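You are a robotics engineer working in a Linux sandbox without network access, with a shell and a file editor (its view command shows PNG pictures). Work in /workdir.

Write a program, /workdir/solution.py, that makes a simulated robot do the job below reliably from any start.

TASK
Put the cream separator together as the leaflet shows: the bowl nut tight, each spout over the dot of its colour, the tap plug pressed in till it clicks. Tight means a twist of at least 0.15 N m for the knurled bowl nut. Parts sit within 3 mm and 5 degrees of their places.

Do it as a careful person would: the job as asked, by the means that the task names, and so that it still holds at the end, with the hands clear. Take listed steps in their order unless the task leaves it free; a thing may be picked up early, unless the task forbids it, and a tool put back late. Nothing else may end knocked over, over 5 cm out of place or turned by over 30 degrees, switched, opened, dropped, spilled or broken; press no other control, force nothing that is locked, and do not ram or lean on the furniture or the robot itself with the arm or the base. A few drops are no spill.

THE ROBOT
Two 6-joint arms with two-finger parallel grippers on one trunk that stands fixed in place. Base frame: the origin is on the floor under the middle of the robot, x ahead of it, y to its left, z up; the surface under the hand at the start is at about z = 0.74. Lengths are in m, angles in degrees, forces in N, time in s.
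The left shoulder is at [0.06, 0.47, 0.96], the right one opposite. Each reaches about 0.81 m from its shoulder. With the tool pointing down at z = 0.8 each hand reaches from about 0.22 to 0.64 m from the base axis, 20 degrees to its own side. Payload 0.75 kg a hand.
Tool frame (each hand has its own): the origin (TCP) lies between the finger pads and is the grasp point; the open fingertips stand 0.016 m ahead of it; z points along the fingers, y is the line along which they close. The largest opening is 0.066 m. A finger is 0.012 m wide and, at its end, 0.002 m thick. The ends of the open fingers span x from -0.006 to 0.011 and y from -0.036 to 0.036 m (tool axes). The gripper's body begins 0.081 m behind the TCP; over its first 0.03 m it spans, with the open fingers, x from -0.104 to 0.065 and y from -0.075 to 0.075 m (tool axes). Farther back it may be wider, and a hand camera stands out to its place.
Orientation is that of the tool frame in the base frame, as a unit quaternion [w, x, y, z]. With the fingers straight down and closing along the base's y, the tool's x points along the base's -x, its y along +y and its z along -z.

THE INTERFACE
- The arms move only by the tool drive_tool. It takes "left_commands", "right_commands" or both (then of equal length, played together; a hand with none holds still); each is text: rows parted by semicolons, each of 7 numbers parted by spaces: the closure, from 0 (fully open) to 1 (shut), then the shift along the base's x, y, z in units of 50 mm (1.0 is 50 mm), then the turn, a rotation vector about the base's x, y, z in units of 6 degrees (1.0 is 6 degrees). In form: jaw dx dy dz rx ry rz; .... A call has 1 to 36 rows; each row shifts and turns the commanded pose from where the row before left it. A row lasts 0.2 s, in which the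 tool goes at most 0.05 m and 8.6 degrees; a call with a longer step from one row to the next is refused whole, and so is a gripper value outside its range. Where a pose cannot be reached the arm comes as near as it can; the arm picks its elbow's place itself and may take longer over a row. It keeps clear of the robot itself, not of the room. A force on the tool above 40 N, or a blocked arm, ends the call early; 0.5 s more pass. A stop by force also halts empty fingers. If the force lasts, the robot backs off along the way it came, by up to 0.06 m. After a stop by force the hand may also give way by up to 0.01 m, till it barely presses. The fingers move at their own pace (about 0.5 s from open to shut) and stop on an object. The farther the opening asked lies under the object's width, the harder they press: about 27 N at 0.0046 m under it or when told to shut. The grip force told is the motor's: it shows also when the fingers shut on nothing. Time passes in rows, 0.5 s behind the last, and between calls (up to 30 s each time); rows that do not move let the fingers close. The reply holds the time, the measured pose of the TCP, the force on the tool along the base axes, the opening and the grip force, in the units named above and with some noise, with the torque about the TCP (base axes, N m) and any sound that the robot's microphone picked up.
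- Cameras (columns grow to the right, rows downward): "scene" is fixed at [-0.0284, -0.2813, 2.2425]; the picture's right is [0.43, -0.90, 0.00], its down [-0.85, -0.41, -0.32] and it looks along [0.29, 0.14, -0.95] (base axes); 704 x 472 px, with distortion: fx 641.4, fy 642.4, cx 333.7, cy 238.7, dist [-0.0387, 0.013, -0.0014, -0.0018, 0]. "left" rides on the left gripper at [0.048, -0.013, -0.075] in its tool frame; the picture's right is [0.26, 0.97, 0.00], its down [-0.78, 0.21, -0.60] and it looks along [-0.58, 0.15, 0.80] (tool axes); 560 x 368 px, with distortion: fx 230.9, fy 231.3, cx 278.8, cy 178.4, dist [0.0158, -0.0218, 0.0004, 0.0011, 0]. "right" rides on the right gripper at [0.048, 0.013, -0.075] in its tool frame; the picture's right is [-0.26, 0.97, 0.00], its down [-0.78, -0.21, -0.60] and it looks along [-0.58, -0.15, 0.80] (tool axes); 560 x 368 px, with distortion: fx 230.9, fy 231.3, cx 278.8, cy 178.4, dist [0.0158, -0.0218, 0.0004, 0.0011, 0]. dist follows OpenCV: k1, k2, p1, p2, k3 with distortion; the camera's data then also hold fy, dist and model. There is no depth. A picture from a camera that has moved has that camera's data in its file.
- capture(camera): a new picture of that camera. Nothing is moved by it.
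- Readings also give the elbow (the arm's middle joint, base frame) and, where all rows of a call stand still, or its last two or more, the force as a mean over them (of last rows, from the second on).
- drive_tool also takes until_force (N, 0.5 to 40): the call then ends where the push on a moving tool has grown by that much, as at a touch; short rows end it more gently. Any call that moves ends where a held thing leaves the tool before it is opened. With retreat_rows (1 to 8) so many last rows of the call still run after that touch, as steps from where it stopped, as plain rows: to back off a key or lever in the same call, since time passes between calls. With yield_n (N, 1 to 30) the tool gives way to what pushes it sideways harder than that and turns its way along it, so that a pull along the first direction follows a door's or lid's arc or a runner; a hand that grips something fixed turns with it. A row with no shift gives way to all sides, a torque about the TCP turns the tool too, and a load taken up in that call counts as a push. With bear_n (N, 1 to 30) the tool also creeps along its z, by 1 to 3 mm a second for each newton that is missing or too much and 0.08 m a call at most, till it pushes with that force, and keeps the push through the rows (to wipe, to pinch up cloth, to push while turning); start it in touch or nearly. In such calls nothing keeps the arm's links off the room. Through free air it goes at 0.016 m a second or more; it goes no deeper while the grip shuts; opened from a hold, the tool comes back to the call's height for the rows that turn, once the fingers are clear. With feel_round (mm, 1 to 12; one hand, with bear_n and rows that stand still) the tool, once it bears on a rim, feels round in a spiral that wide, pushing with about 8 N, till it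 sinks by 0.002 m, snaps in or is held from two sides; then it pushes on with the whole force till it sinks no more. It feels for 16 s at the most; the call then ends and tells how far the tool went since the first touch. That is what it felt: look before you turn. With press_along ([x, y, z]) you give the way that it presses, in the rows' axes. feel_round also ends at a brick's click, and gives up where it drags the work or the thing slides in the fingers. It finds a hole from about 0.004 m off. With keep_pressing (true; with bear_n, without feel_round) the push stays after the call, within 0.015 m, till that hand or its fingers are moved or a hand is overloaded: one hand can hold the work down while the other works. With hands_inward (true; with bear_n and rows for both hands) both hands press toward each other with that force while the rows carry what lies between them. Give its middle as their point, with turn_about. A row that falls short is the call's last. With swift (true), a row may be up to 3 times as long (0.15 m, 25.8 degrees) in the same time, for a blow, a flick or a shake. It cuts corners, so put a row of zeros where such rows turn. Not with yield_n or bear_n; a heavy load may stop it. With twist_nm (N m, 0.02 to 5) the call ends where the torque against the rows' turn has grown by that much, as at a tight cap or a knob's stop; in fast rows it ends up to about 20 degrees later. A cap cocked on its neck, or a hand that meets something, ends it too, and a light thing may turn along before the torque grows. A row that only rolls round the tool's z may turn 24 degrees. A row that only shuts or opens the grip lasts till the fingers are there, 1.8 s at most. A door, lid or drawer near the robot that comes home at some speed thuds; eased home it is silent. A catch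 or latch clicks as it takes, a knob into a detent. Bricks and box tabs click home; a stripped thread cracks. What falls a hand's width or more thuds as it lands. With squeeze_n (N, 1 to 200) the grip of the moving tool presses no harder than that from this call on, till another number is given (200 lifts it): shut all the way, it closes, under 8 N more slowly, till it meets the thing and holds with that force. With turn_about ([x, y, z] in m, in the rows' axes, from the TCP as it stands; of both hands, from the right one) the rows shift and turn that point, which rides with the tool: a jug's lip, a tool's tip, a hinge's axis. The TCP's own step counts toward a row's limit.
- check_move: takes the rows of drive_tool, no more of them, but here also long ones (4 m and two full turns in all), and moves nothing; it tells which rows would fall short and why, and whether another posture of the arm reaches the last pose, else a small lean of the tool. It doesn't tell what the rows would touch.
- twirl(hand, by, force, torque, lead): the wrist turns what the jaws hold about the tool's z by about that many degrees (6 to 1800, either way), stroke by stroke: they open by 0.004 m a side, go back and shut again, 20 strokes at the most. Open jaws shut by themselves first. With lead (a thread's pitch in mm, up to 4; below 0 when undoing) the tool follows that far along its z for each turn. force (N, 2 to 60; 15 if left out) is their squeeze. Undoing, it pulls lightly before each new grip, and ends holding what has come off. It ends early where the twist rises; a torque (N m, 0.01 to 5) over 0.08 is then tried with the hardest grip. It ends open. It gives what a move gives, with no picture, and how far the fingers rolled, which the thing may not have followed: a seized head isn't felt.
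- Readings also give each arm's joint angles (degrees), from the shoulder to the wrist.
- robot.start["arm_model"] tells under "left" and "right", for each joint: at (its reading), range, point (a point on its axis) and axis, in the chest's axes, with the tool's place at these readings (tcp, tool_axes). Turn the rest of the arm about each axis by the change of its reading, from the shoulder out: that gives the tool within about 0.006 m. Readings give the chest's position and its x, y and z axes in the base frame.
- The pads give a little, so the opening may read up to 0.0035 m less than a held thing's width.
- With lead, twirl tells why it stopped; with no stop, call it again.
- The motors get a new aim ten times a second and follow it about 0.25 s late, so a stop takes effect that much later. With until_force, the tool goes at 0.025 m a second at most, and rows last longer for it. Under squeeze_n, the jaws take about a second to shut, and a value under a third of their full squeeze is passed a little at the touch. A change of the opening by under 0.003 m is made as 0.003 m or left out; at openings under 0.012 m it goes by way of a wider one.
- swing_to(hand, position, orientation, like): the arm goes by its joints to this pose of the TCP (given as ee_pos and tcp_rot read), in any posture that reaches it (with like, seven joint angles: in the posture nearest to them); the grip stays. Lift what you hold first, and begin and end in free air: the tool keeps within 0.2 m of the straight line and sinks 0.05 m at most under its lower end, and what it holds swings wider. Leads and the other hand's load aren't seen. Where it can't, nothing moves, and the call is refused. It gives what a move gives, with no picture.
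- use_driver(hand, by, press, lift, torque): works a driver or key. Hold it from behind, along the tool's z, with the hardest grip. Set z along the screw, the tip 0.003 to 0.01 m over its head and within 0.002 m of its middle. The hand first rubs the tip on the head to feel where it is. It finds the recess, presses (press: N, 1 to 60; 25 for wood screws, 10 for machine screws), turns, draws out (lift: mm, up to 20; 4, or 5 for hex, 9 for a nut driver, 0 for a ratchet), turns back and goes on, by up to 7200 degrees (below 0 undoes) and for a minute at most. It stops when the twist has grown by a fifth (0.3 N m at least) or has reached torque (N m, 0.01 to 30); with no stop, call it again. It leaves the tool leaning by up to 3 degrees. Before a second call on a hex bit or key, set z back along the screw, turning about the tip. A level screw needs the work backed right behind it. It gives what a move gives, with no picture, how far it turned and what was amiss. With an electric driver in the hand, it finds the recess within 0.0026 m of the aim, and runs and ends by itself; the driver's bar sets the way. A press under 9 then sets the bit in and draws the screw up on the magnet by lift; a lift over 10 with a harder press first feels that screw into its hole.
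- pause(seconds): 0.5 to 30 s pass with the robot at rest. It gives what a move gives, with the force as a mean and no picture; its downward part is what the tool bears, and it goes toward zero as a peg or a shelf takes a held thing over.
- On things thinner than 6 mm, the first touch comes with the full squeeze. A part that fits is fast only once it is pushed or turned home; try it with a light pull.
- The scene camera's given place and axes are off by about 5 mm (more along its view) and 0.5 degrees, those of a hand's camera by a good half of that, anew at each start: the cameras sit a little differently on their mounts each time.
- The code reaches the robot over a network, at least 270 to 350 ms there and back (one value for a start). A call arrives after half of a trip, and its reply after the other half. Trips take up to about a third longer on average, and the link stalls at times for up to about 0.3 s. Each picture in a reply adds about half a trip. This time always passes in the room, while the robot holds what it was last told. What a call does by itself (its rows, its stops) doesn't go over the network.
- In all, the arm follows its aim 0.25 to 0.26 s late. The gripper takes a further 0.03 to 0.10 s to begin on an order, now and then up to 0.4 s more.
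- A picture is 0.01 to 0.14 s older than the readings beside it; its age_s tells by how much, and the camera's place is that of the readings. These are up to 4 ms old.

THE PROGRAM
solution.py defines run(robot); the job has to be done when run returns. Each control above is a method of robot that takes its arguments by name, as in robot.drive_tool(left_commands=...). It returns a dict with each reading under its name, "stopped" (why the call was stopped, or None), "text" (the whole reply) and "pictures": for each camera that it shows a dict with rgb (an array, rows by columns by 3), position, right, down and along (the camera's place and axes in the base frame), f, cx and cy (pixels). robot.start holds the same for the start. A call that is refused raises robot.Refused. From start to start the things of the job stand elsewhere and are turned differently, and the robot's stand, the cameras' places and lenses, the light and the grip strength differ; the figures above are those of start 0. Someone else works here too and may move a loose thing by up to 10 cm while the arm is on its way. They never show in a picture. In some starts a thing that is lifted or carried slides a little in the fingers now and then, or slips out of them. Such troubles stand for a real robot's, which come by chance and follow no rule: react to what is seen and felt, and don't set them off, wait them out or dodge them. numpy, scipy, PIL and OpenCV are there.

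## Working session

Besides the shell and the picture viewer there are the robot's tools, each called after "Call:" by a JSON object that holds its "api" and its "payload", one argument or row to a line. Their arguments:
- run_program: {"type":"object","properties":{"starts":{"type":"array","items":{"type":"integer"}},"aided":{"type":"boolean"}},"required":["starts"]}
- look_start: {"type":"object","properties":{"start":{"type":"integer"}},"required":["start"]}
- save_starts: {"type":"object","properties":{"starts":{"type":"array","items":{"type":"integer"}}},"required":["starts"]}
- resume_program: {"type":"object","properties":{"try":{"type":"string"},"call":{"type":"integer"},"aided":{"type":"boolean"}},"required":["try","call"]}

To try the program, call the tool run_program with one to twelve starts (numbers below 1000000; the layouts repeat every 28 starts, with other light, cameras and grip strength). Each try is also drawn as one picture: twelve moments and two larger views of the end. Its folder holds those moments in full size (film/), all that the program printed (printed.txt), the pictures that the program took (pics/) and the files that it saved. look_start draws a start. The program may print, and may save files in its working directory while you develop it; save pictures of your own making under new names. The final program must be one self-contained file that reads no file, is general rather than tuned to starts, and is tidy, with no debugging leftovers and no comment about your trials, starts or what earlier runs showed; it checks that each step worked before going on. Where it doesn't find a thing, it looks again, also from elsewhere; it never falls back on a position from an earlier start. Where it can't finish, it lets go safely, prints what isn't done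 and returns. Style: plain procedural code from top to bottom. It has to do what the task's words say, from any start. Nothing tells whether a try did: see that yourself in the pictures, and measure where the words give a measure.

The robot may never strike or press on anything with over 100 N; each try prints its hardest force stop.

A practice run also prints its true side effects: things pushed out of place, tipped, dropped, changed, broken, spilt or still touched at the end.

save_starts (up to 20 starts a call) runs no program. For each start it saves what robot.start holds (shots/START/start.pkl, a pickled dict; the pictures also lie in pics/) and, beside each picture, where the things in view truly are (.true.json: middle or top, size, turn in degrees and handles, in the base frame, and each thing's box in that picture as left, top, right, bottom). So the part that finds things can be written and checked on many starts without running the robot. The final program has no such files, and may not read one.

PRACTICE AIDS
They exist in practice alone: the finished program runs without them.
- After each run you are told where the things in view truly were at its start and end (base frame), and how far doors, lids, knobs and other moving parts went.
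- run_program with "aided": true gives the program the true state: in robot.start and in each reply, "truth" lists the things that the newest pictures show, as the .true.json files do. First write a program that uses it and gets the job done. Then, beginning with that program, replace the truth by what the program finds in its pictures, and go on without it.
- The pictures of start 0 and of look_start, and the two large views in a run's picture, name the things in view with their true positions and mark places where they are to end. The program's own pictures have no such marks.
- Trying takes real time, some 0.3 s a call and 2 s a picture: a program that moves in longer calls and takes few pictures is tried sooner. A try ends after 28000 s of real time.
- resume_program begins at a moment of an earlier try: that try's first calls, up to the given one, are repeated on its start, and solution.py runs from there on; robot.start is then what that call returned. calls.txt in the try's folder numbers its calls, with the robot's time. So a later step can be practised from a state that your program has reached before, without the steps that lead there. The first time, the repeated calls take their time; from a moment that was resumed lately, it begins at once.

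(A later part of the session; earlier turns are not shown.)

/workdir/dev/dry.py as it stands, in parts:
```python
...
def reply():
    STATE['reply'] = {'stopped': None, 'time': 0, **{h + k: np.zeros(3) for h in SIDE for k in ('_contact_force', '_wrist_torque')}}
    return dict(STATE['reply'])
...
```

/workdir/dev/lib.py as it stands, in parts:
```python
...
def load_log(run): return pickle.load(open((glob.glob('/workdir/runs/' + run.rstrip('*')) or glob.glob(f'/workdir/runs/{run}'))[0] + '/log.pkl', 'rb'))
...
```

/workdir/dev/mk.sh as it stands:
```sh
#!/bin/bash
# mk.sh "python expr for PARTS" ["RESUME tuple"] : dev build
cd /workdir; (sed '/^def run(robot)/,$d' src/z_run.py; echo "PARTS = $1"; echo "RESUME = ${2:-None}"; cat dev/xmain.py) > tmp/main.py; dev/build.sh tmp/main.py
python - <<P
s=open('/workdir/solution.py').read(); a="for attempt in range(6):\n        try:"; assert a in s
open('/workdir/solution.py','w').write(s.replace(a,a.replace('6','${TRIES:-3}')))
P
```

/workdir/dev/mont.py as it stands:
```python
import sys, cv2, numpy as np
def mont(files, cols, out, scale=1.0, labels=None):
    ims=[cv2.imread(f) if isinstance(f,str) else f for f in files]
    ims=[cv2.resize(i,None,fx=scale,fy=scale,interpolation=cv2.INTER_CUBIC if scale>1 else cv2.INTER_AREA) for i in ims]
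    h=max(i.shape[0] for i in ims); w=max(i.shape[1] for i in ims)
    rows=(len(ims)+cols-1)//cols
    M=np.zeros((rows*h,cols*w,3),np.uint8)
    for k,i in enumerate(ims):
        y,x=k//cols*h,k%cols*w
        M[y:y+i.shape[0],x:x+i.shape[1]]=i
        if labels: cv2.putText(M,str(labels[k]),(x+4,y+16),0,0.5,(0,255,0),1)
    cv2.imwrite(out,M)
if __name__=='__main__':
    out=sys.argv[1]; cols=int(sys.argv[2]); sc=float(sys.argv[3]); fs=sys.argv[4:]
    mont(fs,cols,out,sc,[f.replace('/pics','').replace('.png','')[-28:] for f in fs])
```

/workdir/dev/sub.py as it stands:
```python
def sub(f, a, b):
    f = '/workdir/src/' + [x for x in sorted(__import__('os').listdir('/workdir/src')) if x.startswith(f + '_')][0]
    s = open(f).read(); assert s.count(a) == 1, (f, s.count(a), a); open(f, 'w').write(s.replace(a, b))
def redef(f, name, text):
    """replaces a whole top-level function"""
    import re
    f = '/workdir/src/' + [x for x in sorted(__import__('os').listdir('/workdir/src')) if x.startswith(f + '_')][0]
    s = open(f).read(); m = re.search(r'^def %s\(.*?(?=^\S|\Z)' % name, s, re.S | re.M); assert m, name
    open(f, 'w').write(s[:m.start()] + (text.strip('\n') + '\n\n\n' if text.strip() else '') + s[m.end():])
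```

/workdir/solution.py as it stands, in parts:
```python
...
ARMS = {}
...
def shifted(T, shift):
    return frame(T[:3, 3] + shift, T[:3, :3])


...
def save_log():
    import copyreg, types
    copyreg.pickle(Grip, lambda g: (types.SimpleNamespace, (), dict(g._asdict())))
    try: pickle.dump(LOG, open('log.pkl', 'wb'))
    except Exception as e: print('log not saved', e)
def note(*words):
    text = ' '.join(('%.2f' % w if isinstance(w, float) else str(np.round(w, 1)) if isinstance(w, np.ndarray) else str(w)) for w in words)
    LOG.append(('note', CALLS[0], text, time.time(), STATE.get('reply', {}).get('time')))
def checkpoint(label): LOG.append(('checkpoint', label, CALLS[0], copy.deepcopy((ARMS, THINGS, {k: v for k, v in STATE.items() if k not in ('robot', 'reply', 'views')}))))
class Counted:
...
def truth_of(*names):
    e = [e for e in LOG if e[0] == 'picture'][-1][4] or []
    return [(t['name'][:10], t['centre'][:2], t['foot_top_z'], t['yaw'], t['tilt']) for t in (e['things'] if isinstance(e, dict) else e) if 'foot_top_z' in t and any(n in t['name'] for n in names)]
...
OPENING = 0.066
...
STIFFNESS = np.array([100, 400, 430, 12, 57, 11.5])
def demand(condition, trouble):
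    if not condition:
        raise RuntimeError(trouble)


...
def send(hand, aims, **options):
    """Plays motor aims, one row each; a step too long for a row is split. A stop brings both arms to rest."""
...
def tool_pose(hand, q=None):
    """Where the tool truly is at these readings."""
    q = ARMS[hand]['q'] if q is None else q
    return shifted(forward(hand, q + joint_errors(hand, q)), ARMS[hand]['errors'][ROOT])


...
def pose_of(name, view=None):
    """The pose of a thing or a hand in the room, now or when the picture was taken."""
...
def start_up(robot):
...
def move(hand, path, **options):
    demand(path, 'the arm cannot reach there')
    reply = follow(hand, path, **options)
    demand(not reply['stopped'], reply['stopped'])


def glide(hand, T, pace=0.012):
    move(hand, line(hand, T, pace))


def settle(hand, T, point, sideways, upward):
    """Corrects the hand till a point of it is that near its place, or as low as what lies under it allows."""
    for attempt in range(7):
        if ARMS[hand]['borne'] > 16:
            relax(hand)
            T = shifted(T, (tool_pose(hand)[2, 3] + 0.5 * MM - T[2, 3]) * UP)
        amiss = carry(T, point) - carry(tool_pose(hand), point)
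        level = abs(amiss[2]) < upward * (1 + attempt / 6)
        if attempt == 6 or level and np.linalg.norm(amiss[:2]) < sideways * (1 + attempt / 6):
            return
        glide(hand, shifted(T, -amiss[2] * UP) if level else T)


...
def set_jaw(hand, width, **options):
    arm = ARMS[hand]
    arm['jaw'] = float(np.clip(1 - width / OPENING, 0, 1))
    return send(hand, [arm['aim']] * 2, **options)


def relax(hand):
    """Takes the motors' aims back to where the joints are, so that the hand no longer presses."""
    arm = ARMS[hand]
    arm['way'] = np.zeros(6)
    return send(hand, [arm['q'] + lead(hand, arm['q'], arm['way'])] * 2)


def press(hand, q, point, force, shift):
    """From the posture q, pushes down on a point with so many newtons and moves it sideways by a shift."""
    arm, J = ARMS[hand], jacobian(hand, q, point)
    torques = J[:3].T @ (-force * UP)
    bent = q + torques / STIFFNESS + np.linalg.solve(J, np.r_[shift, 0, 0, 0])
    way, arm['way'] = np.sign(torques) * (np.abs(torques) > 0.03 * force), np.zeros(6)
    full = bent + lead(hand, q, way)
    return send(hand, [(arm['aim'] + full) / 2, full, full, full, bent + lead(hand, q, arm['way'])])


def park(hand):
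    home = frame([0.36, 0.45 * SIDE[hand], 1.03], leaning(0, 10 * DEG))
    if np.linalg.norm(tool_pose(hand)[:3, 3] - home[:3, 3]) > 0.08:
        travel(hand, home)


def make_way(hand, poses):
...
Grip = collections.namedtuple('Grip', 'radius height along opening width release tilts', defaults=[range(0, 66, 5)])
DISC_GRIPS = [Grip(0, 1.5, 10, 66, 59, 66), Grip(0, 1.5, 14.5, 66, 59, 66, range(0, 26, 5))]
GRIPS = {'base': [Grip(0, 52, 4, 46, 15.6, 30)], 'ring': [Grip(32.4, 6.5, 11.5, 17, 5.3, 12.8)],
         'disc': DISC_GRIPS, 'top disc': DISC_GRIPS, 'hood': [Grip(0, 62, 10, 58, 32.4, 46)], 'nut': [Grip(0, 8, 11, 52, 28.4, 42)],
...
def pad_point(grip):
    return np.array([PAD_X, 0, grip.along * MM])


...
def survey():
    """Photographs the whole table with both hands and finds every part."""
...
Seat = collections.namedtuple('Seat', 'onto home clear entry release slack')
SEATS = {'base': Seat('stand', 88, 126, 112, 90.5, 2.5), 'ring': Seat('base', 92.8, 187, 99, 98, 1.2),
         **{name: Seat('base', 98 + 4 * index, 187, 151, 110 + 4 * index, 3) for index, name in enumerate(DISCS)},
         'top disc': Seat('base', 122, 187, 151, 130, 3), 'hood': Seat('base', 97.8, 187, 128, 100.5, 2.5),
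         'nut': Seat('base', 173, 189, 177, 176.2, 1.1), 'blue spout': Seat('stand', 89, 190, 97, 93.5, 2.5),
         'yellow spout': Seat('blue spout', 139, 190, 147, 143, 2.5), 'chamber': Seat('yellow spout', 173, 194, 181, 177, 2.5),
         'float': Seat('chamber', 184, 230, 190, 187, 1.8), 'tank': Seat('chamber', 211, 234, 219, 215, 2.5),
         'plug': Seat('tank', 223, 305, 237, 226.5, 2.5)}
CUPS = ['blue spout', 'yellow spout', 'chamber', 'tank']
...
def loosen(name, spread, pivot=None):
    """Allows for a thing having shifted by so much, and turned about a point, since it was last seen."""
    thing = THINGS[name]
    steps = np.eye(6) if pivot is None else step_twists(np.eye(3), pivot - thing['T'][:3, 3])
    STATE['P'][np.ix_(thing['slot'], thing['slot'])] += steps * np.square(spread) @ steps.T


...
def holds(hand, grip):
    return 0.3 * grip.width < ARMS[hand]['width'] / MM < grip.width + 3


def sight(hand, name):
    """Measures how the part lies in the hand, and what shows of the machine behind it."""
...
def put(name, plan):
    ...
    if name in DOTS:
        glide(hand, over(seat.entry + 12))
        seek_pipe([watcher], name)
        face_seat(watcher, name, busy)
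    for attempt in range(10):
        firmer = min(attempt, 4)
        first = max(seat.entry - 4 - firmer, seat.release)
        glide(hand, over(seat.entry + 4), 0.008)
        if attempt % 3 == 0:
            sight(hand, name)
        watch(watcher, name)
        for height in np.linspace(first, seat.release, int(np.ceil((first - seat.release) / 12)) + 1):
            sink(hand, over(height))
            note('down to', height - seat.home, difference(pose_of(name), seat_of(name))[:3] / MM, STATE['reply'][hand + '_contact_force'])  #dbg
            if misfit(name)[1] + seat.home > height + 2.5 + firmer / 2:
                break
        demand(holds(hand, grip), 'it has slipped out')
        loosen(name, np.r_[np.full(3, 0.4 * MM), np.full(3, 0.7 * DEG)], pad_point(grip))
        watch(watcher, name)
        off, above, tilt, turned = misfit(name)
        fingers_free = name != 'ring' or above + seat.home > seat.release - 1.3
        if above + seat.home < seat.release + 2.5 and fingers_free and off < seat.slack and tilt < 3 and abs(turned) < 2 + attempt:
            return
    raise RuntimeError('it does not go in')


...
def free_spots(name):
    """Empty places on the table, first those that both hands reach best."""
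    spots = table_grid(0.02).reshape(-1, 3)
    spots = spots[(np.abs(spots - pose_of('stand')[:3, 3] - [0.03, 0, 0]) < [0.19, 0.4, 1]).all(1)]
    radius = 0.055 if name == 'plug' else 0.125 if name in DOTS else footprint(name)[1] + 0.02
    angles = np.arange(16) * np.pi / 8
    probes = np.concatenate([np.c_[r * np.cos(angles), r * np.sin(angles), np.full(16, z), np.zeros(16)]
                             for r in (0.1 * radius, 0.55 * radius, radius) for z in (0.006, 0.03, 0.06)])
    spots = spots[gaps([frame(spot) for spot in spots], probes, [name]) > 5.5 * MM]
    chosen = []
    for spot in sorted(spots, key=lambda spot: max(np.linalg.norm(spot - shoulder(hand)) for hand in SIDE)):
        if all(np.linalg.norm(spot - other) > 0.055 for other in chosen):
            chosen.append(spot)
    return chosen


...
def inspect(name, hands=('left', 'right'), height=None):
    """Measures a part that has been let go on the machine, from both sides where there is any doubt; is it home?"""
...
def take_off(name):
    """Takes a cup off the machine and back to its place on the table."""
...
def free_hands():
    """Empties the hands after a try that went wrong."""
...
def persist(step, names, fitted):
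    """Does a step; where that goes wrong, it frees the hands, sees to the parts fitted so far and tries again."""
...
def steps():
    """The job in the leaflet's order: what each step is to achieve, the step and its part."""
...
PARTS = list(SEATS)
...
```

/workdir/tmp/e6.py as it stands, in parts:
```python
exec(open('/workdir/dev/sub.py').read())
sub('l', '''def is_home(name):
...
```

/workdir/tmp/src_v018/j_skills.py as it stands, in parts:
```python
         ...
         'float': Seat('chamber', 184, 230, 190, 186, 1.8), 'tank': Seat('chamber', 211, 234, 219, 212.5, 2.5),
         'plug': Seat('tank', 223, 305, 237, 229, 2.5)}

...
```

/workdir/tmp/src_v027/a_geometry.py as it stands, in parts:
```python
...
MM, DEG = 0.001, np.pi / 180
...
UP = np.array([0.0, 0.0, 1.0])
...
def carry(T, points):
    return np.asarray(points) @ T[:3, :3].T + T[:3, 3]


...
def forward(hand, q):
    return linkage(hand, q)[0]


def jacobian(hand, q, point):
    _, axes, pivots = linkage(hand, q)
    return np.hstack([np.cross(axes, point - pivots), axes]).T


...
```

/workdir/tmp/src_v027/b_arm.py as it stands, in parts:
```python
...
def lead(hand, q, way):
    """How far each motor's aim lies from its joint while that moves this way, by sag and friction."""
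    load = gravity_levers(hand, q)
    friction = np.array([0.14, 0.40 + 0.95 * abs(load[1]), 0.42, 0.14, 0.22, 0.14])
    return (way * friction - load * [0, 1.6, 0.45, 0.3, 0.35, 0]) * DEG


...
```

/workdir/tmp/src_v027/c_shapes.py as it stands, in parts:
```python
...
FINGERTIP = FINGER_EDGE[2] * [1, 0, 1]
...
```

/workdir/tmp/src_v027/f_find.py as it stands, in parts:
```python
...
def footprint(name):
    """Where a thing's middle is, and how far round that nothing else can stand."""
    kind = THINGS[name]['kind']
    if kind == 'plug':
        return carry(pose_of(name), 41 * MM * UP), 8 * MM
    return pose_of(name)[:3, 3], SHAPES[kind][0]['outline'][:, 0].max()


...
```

```bash
cd /workdir; cat > dev/t58.py <<'E'
exec(open('/workdir/dev/lib.py').read())
np.set_printoptions(precision=2, suppress=True, linewidth=200)
for run in sys.argv[1].split(','):
    L = load_log(run); R = {e[1]['call']: e for e in L if e[0] == 'reply'}
    hand = [e[2].split()[2] for e in L if e[0] == 'note' and e[2].startswith('press with')][0]
    P = [(e[1], e[2]) for e in L if e[0] == 'note' and e[2].startswith('press ') and e[2].split()[1].isdigit()]
    c0 = P[0][0] - 1; q0 = R[c0][2][hand][0]; tip = carry(forward(hand, q0), FINGERTIP); J = jacobian(hand, q0, tip)
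    print(run, hand, 'q', (q0 / DEG).round(), 'tau/N', J[:3].T @ -UP, 'way', R[c0][2][hand][2])
    for c, text in [(c0, 'touch 0')] + P[:5]:
        q, aim, way = R[c][2][hand]; t = (R[c][1].get('true') or {}).get('tap plug')
        print('  ', text.split()[1], 'dq', (q - q0) / DEG, 'aim-q-sag', (aim - q - lead(hand, q, np.zeros(6))) / DEG, 'tip', (carry(forward(hand, q), FINGERTIP) - tip) / MM, t and t[4], R[c][1].get('heard') or '')
E
OMP_NUM_THREADS=1 python dev/t58.py 027_start38,027_start41,027_start46,027_start51,028_start55,028_start37
```

```text
027_start38 right q [48. 15. 71. -1. 73.  5.] tau/N [ 0.    0.51  0.37  0.    0.07 -0.  ] way [ 1. -1.  1.  1. -1.  1.]
   0 dq [0. 0. 0. 0. 0. 0.] aim-q-sag [ 0.04 -1.24  0.89  0.25 -0.7  -0.06] tip [0. 0. 0.] 0 
   5 dq [ 0.1  -0.04  0.46  0.2   0.18  0.1 ] aim-q-sag [-0.1   0.4  -0.22  0.13  0.14 -0.01] tip [-2.7  -0.51 -2.82] 1 
   9 dq [ 0.13 -0.03  0.41  0.51  0.52  0.1 ] aim-q-sag [-0.1   0.9  -0.3   0.07  0.17  0.08] tip [-4.36 -0.37 -2.98] 2 
   13 dq [0.04 0.09 0.2  0.91 0.81 0.1 ] aim-q-sag [-0.01  1.07  0.1  -0.07  0.14  0.15] tip [-5.02 -0.06 -3.06] 2 
   17 dq [-0.1   0.15  0.17  1.2   1.1   0.1 ] aim-q-sag [ 0.12  1.3   0.33 -0.1   0.11  0.22] tip [-5.49 -0.76 -3.68] 3 
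   21 dq [-0.09  0.21  0.08  1.3   1.28  0.2 ] aim-q-sag [0.11 1.52 0.62 0.06 0.19 0.19] tip [-6.   -0.62 -3.83] 3 
027_start41 right q [50. 16. 72.  1. 61.  6.] tau/N [ 0.    0.54  0.4  -0.    0.1  -0.  ] way [ 1. -1.  1.  1. -1. -1.]
   0 dq [0. 0. 0. 0. 0. 0.] aim-q-sag [ 0.02 -1.16  0.66  0.17 -0.5  -0.16] tip [0. 0. 0.] 0 
   5 dq [-0.01 -0.05  0.2   0.13  0.18  0.  ] aim-q-sag [ 0.01  0.43  0.07 -0.01  0.32  0.09] tip [-1.09 -0.78 -1.27] 1 
   9 dq [-0.02 -0.04  0.01  0.19  0.79  0.  ] aim-q-sag [ 0.18  1.11 -0.08 -0.07  0.28  0.35] tip [-2.16 -1.78 -1.07] 3 
   13 dq [ 0.02  0.13 -0.3   0.11  1.28  0.1 ] aim-q-sag [0.14 1.24 0.45 0.11 0.18 0.32] tip [-2.49 -2.   -1.39] 3 
   17 dq [ 0.06  0.13 -0.25  0.22  1.43  0.6 ] aim-q-sag [ 0.11  1.56  0.61  0.09  0.43 -0.1 ] tip [-3.51 -2.01 -1.97] 3 
   21 dq [ 0.08  0.13 -0.3   0.13  1.69  0.6 ] aim-q-sag [ 0.09  1.87  0.87  0.29  0.56 -0.03] tip [-3.88 -2.67 -2.09] 4 
027_start46 left q [-48.  15.  71.   1.  73.   0.] tau/N [ 0.    0.51  0.37 -0.    0.07 -0.  ] way [ 1. -1.  1. -1. -1.  1.]
   0 dq [0. 0. 0. 0. 0. 0.] aim-q-sag [ 0.02 -0.96  0.4   0.09 -0.14 -0.2 ] tip [0. 0. 0.] 0 
   5 dq [ 0.07 -0.02  0.   -0.21  0.56  0.1 ] aim-q-sag [-0.07  0.38  0.24  0.11 -0.22 -0.11] tip [-1.52  1.41 -0.52] 1 
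   9 dq [ 0.09  0.01 -0.01 -0.3   0.59  0.1 ] aim-q-sag [-0.03  0.76  0.27  0.1   0.08 -0.05] tip [-1.61  1.32 -0.77] 1 
   13 dq [ 0.23  0.07 -0.1  -0.53  0.87  0.2 ] aim-q-sag [-0.17  1.    0.56  0.24  0.07 -0.15] tip [-1.71  2.12 -1.02] 2 
   17 dq [ 0.23  0.15 -0.12 -0.53  1.06  0.2 ] aim-q-sag [-0.16  1.2   0.78  0.16  0.16 -0.16] tip [-2.08  2.41 -1.83] 2 snap
027_start51 right q [41. 24. 61. -3. 65.  1.] tau/N [0.   0.58 0.4  0.01 0.1  0.  ] way [ 1. -1.  1. -1. -1. -1.]
   0 dq [0. 0. 0. 0. 0. 0.] aim-q-sag [ 0.02 -1.11  0.5   0.05 -0.43 -0.14] tip [0. 0. 0.] 0 
   5 dq [ 0.09 -0.12  0.36 -0.01  0.17  0.  ] aim-q-sag [-0.09  0.52 -0.09  0.28  0.33  0.03] tip [-1.87 -0.53 -1.63] 2 
   9 dq [ 0.08 -0.08  0.18  0.29  0.67  0.  ] aim-q-sag [-0.07  1.2  -0.3   0.19  0.45  0.04] tip [-3.33 -0.53 -1.62] 3 
   13 dq [-0.03  0.01  0.02  0.29  1.02  0.  ] aim-q-sag [0.04 1.44 0.07 0.41 0.5  0.06] tip [-3.01 -1.8  -2.01] 1 snap
028_start55 right q [44.  8. 81. -2. 71.  3.] tau/N [0.   0.47 0.37 0.01 0.07 0.  ] way [-1. -1.  1.  1. -1.  1.]
   0 dq [0. 0. 0. 0. 0. 0.] aim-q-sag [-0.18 -1.02  0.63  0.16 -0.5  -0.08] tip [0. 0. 0.] 0 
   5 dq [-0.04 -0.12  0.16  0.08  0.31  0.  ] aim-q-sag [ 0.04  0.45  0.08  0.11 -0.    0.03] tip [-1.33 -1.32 -0.4 ] 1 
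   9 dq [-0.02 -0.1   0.16  0.29  0.4   0.  ] aim-q-sag [ 0.02  0.96 -0.08  0.06  0.25  0.04] tip [-2.13 -0.85 -0.68] 2 
   13 dq [-0.05 -0.08  0.03  0.58  0.81  0.  ] aim-q-sag [-0.04  1.5  -0.16 -0.04  0.18 -0.03] tip [-3.43 -0.98 -0.54] 3 
   17 dq [-0.3   0.48 -0.54  0.7   0.9  -0.1 ] aim-q-sag [ 0.04  1.65  0.02  0.06  0.49 -0.1 ] tip [-0.47 -0.44 -1.57] 0 snap
028_start37 right q [51. 17. 72. -0. 61. -2.] tau/N [0.   0.54 0.4  0.   0.1  0.  ] way [ 1. -1.  1. -1. -1. -1.]
   0 dq [0. 0. 0. 0. 0. 0.] aim-q-sag [ 0.14 -1.    0.69 -0.2  -0.4   0.22] tip [0. 0. 0.] 0 
   5 dq [ 0.03 -0.   -0.02  0.01  0.49  0.  ] aim-q-sag [-0.03  0.39  0.28  0.06  0.02  0.02] tip [-1.2  -1.06 -0.72] 1 
   9 dq [-0.1  -0.   -0.15  0.4   0.96 -0.3 ] aim-q-sag [ 0.08  0.94  0.28 -0.27  0.07  0.3 ] tip [-2.   -1.93 -0.63] 2 
   13 dq [-0.12  0.2  -0.56  0.39  1.55 -0.3 ] aim-q-sag [ 0.06  1.46  0.29 -0.19  0.08  0.27] tip [-2.1  -2.34 -0.74] 2 
   17 dq [-0.21  0.72 -1.51  0.6   2.58 -0.5 ] aim-q-sag [ 0.13  1.74  0.77 -0.32 -0.31  0.46] tip [-1.7  -2.21 -0.72] 2 
   21 dq [-0.11  1.01 -1.9   0.4   2.79 -0.1 ] aim-q-sag [ 0.03  2.18  0.75 -0.07  0.08  0.07] tip [-1.39 -1.22 -1.12] 1 
```

```bash
cd /workdir; cat > tmp/e.py <<'E'
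exec(open('/workdir/dev/sub.py').read())
sub('h', "'ring': [Grip(32.4, 6.5, 11.5, 17, 5.3, 12.8)],", "'ring': [Grip(32.4, height, 11.5, 17, 5.3, 12.8) for height in (6.5, 9)],")
sub('k', "spots = spots[(np.abs(spots - pose_of('stand')[:3, 3] - [0.03, 0, 0]) < [0.19, 0.4, 1]).all(1)]", "spots = spots[(spots[:, 0] > 0.245) & (np.abs(spots - pose_of('stand')[:3, 3]) < [0.22, 0.4, 1]).all(1)]")
sub('k', "footprint(name)[1] + 0.02\n", "footprint(name)[1] + 0.015\n")
sub('j', "Seat('blue spout', 139, 190, 147, 143, 2.5), 'chamber': Seat('yellow spout', 173, 194, 181, 177, 2.5)", "Seat('blue spout', 139, 190, 147, 148.5, 1.1), 'chamber': Seat('yellow spout', 173, 194, 181, 182, 1.1)")
sub('j', "Seat('chamber', 211, 234, 219, 215, 2.5)", "Seat('chamber', 211, 234, 219, 220.5, 1.1)")
sub('j', "Seat('tank', 223, 305, 237, 226.5, 2.5)", "Seat('tank', 223, 305, 237, 229, 2.5)")
redef('g', 'set_jaw', '''def set_jaw(hand, width, squeeze=200):
    arm = ARMS[hand]
    arm['jaw'] = float(np.clip(1 - width / OPENING, 0, 1))
    return send(hand, [arm['aim']] * 2, squeeze_n=squeeze)
''')
sub('k', """        if attempt % 3 == 0:
            sight(hand, name)
""", """        if name == 'plug' and not attempt:
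            set_jaw(hand, 0, 4)
            note('soft', ARMS[hand]['width'] / MM, ARMS[hand]['squeeze'])  #dbg
        if attempt % 3 == 0 or name == 'plug':
            sight(hand, name)
""")
sub('k', """        demand(holds(hand, grip), 'it has slipped out')
        loosen(name, np.r_[np.full(3, 0.4 * MM), np.full(3, 0.7 * DEG)], pad_point(grip))
""", """        demand(holds(hand, grip), 'it has slipped out')
        if name == 'plug':
            sight(hand, name)
        loosen(name, np.r_[np.full(3, 0.4 * MM), np.full(3, 0.7 * DEG)], pad_point(grip))
""")
redef('g', 'press', '''def press(hand, q, point, force, shift):
    """From the posture q, pushes down on a point with so many newtons and moves it sideways by a shift."""
    arm, J = ARMS[hand], jacobian(hand, q, point)
    torques = J[:3].T @ (-force * UP)
    arm['way'] = np.sign(torques) * (np.abs(torques) > 0.03 * force)
    aim = q + torques / STIFFNESS + np.linalg.solve(J, np.r_[shift, 0, 0, 0]) + lead(hand, q, arm['way'])
    return send(hand, [(arm['aim'] + aim) / 2, aim, aim])


def lift_off(hand):
    """Ends a push and raises the hand briskly by the shoulder alone, so that it drags nothing sideways."""
    arm = ARMS[hand]
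    arm['way'] = np.array([0, -1.0, 0, 0, 0, 0])
    raised = arm['q'] + 3 * DEG * arm['way']
    return send(hand, [arm['q'] + lead(hand, arm['q'], np.zeros(6))] + [raised + lead(hand, raised, arm['way'])] * 2)
''')
sub('m', """    demand(not reply['stopped'], reply['stopped'])


def nut_axis""", """    demand(not reply['stopped'], reply['stopped'])
    arm = ARMS[hand]
    send(hand, [arm['aim'] - lead(hand, arm['q'], arm['way']) + lead(hand, arm['q'], np.zeros(6))])
    arm['way'] = np.zeros(6)


def nut_axis""")
sub('l', """    relax(hand)
    glide(hand, shifted(tool_pose(hand), 0.03 * UP), 0.008)
""", """    lift_off(hand)
""")
E
python tmp/e.py; grep -n 'set_jaw(' src/*.py | grep -v 'def ' | grep '=' | head; sed -n '/^def table_grid/,/^def /p' src/f_find.py | head -8; cat dev/build.sh
cat > dev/xcups.py <<'E'
def run(robot):
    robot = Counted(robot)
    try:
        start_up(robot); survey(); checkpoint('survey')
        for name in list(SEATS):
            if name not in PARTS: del SEATS[name]
        todo = [t for t in steps() if t[1] is not set_spouts]
        for index, (aim, step, names) in enumerate(todo):
            persist(step, names, [n for _, _, ns in todo[:index] for n in ns])
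            note('DONE', aim, truth_of(*TRUTH.get(names[0], names)) if names else ''); checkpoint('%d %s' % (index, aim)); save_log()
        for cycle in range(CYCLES):
            for name in CUPS[:0:-1]:
                note('plan', 'off' + name); demand(inspect(name), 'not home before take off'); take_off(name)
            for name in CUPS[1:]:
                persist(fit_part, (name,), CUPS[:CUPS.index(name)]); note('DONE', 'refit', name, truth_of('spout', 'chamber', 'tank'))
            save_log()
    except Exception as e:
        import traceback; note('CRASH', traceback.format_exc()); print('CRASH', repr(e))
    try:
        free_hands(); park('right'); park('left')
    except Exception as e:
        import traceback; note('CRASH', traceback.format_exc()); print('CRASH', repr(e))
    save_log()
TRUTH = {'blue spout': ['skim'], 'yellow spout': ['spout'], 'chamber': ['chamber', 'spout'], 'tank': ['tank', 'spout'], 'plug': ['plug', 'tank'], 'top disc': ['brass']}
E
sed 's/dev\/xmain.py/${MAIN:-dev\/xmain.py}/' -i dev/mk.sh; MAIN=dev/xcups.py TRIES=2 dev/mk.sh "['blue spout','yellow spout','chamber','float','tank','plug']; CYCLES = 1"; python -c "import ast;ast.parse(open('solution.py').read())"
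```

```text
def table_grid(pitch, height=0.0):
    x, y = np.meshgrid(np.arange(0.17, 0.82, pitch), np.arange(-0.76, 0.76, pitch), indexing='ij')
    return np.stack([x, y, np.full_like(x, TABLE + height)], -1)


def to_pixels(view, points):
#!/bin/bash
# dev build: modules + debugging helpers + the given main
cd /workdir; (cat src/a_geometry.py dev/dbg.py; for f in src/[b-y]_*.py; do cat $f; done; cat ${1:-src/z_run.py}) > solution.py; python -m py_compile solution.py
```

```bash
cd /workdir; ls; ls dev src tmp | head -150; wc -l src/*.py; cat dev/mk.sh; cat dev/xcups.py
```

```text
__pycache__
dev
pics
runs
shots
solution.py
src
start0
tmp
dev:
ba.py
ba2.py
ba3.py
base.py
build.sh
crop.py
dbg.py
dry.py
e1.py
e2.py
e3.py
err.py
errfit.py
fing.py
fing2.py
fing3.py
fitbox.py
fpics.py
hough.py
kin.py
lay.py
lay2.py
lib.py
mk.sh
mont.py
multi.py
n.sh
notes.py
plugs.py
plugviews.py
rect.py
rect2.py
replies.py
show.py
showc.py
spins.py
sub.py
sysid.py
sysid2.py
sysid3.py
t1.py
t10.py
t11.py
t12.py
t13.py
t2.py
t20.py
t21.py
t22.py
t23.py
t24.py
t25.py
t26.py
t27.py
t28.py
t29.py
t3.py
t30.py
t31.py
t32.py
t33.py
t34.py
t35.py
t36.py
t37.py
t38.py
t39.py
t4.py
t40.py
t41.py
t42.py
t43.py
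t44.py
t45.py
t46.py
t47.py
t5.py
t50.py
t51.py
t52.py
t53.py
t54.py
t55.py
t56.py
t57.py
t58.py
t6.py
t7.py
t8.py
t9.py
tr.py
trk.py
truth.py
vis.py
wire.py
x1.py
x2.py
x3.py
x4.py
x5.py
x6.py
x7.py
x8.py
xcups.py
xmain.py

src:
a_geometry.py
b_arm.py
c_shapes.py
d_belief.py
e_vision.py
f_find.py
g_room.py
h_plan.py
i_survey.py
j_watch.py
k_handle.py
l_check.py
m_nut.py
n_job.py
z_run.py

tmp:
V.pkl
V2.pkl
a.png
a.py
a.txt
b.txt
d1.txt
d2.txt
dry_a.txt
dry_b.txt
e.py
e1.py
e2.py
e3.py
e4.py
e5.py
e6.py
exp1.py
fail_10.pkl
fail_13.pkl
fail_2.pkl
fail_24.pkl
fail_26.pkl
fail_27.pkl
fail_4.pkl
   134 src/a_geometry.py
    76 src/b_arm.py
    51 src/c_shapes.py
   132 src/d_belief.py
   372 src/e_vision.py
   287 src/f_find.py
   267 src/g_room.py
   100 src/h_plan.py
    92 src/i_survey.py
   155 src/j_watch.py
   340 src/k_handle.py
   159 src/l_check.py
   134 src/m_nut.py
   110 src/n_job.py
    30 src/z_run.py
  2439 total
#!/bin/bash
# mk.sh "python expr for PARTS" ["RESUME tuple"] : dev build
cd /workdir; (sed '/^def run(robot)/,$d' src/z_run.py; echo "PARTS = $1"; echo "RESUME = ${2:-None}"; cat ${MAIN:-dev/xmain.py}) > tmp/main.py; dev/build.sh tmp/main.py
python - <<P
s=open('/workdir/solution.py').read(); a="for attempt in range(6):\n        try:"; assert a in s
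open('/workdir/solution.py','w').write(s.replace(a,a.replace('6','${TRIES:-3}')))
P
def run(robot):
    robot = Counted(robot)
    try:
        start_up(robot); survey(); checkpoint('survey')
        for name in list(SEATS):
            if name not in PARTS: del SEATS[name]
        todo = [t for t in steps() if t[1] is not set_spouts]
        for index, (aim, step, names) in enumerate(todo):
            persist(step, names, [n for _, _, ns in todo[:index] for n in ns])
            note('DONE', aim, truth_of(*TRUTH.get(names[0], names)) if names else ''); checkpoint('%d %s' % (index, aim)); save_log()
        for cycle in range(CYCLES):
            for name in CUPS[:0:-1]:
                note('plan', 'off' + name); demand(inspect(name), 'not home before take off'); take_off(name)
            for name in CUPS[1:]:
                persist(fit_part, (name,), CUPS[:CUPS.index(name)]); note('DONE', 'refit', name, truth_of('spout', 'chamber', 'tank'))
            save_log()
    except Exception as e:
        import traceback; note('CRASH', traceback.format_exc()); print('CRASH', repr(e))
    try:
        free_hands(); park('right'); park('left')
    except Exception as e:
        import traceback; note('CRASH', traceback.format_exc()); print('CRASH', repr(e))
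    save_log()
TRUTH = {'blue spout': ['skim'], 'yellow spout': ['spout'], 'chamber': ['chamber', 'spout'], 'tank': ['tank', 'spout'], 'plug': ['plug', 'tank'], 'top disc': ['brass']}
```

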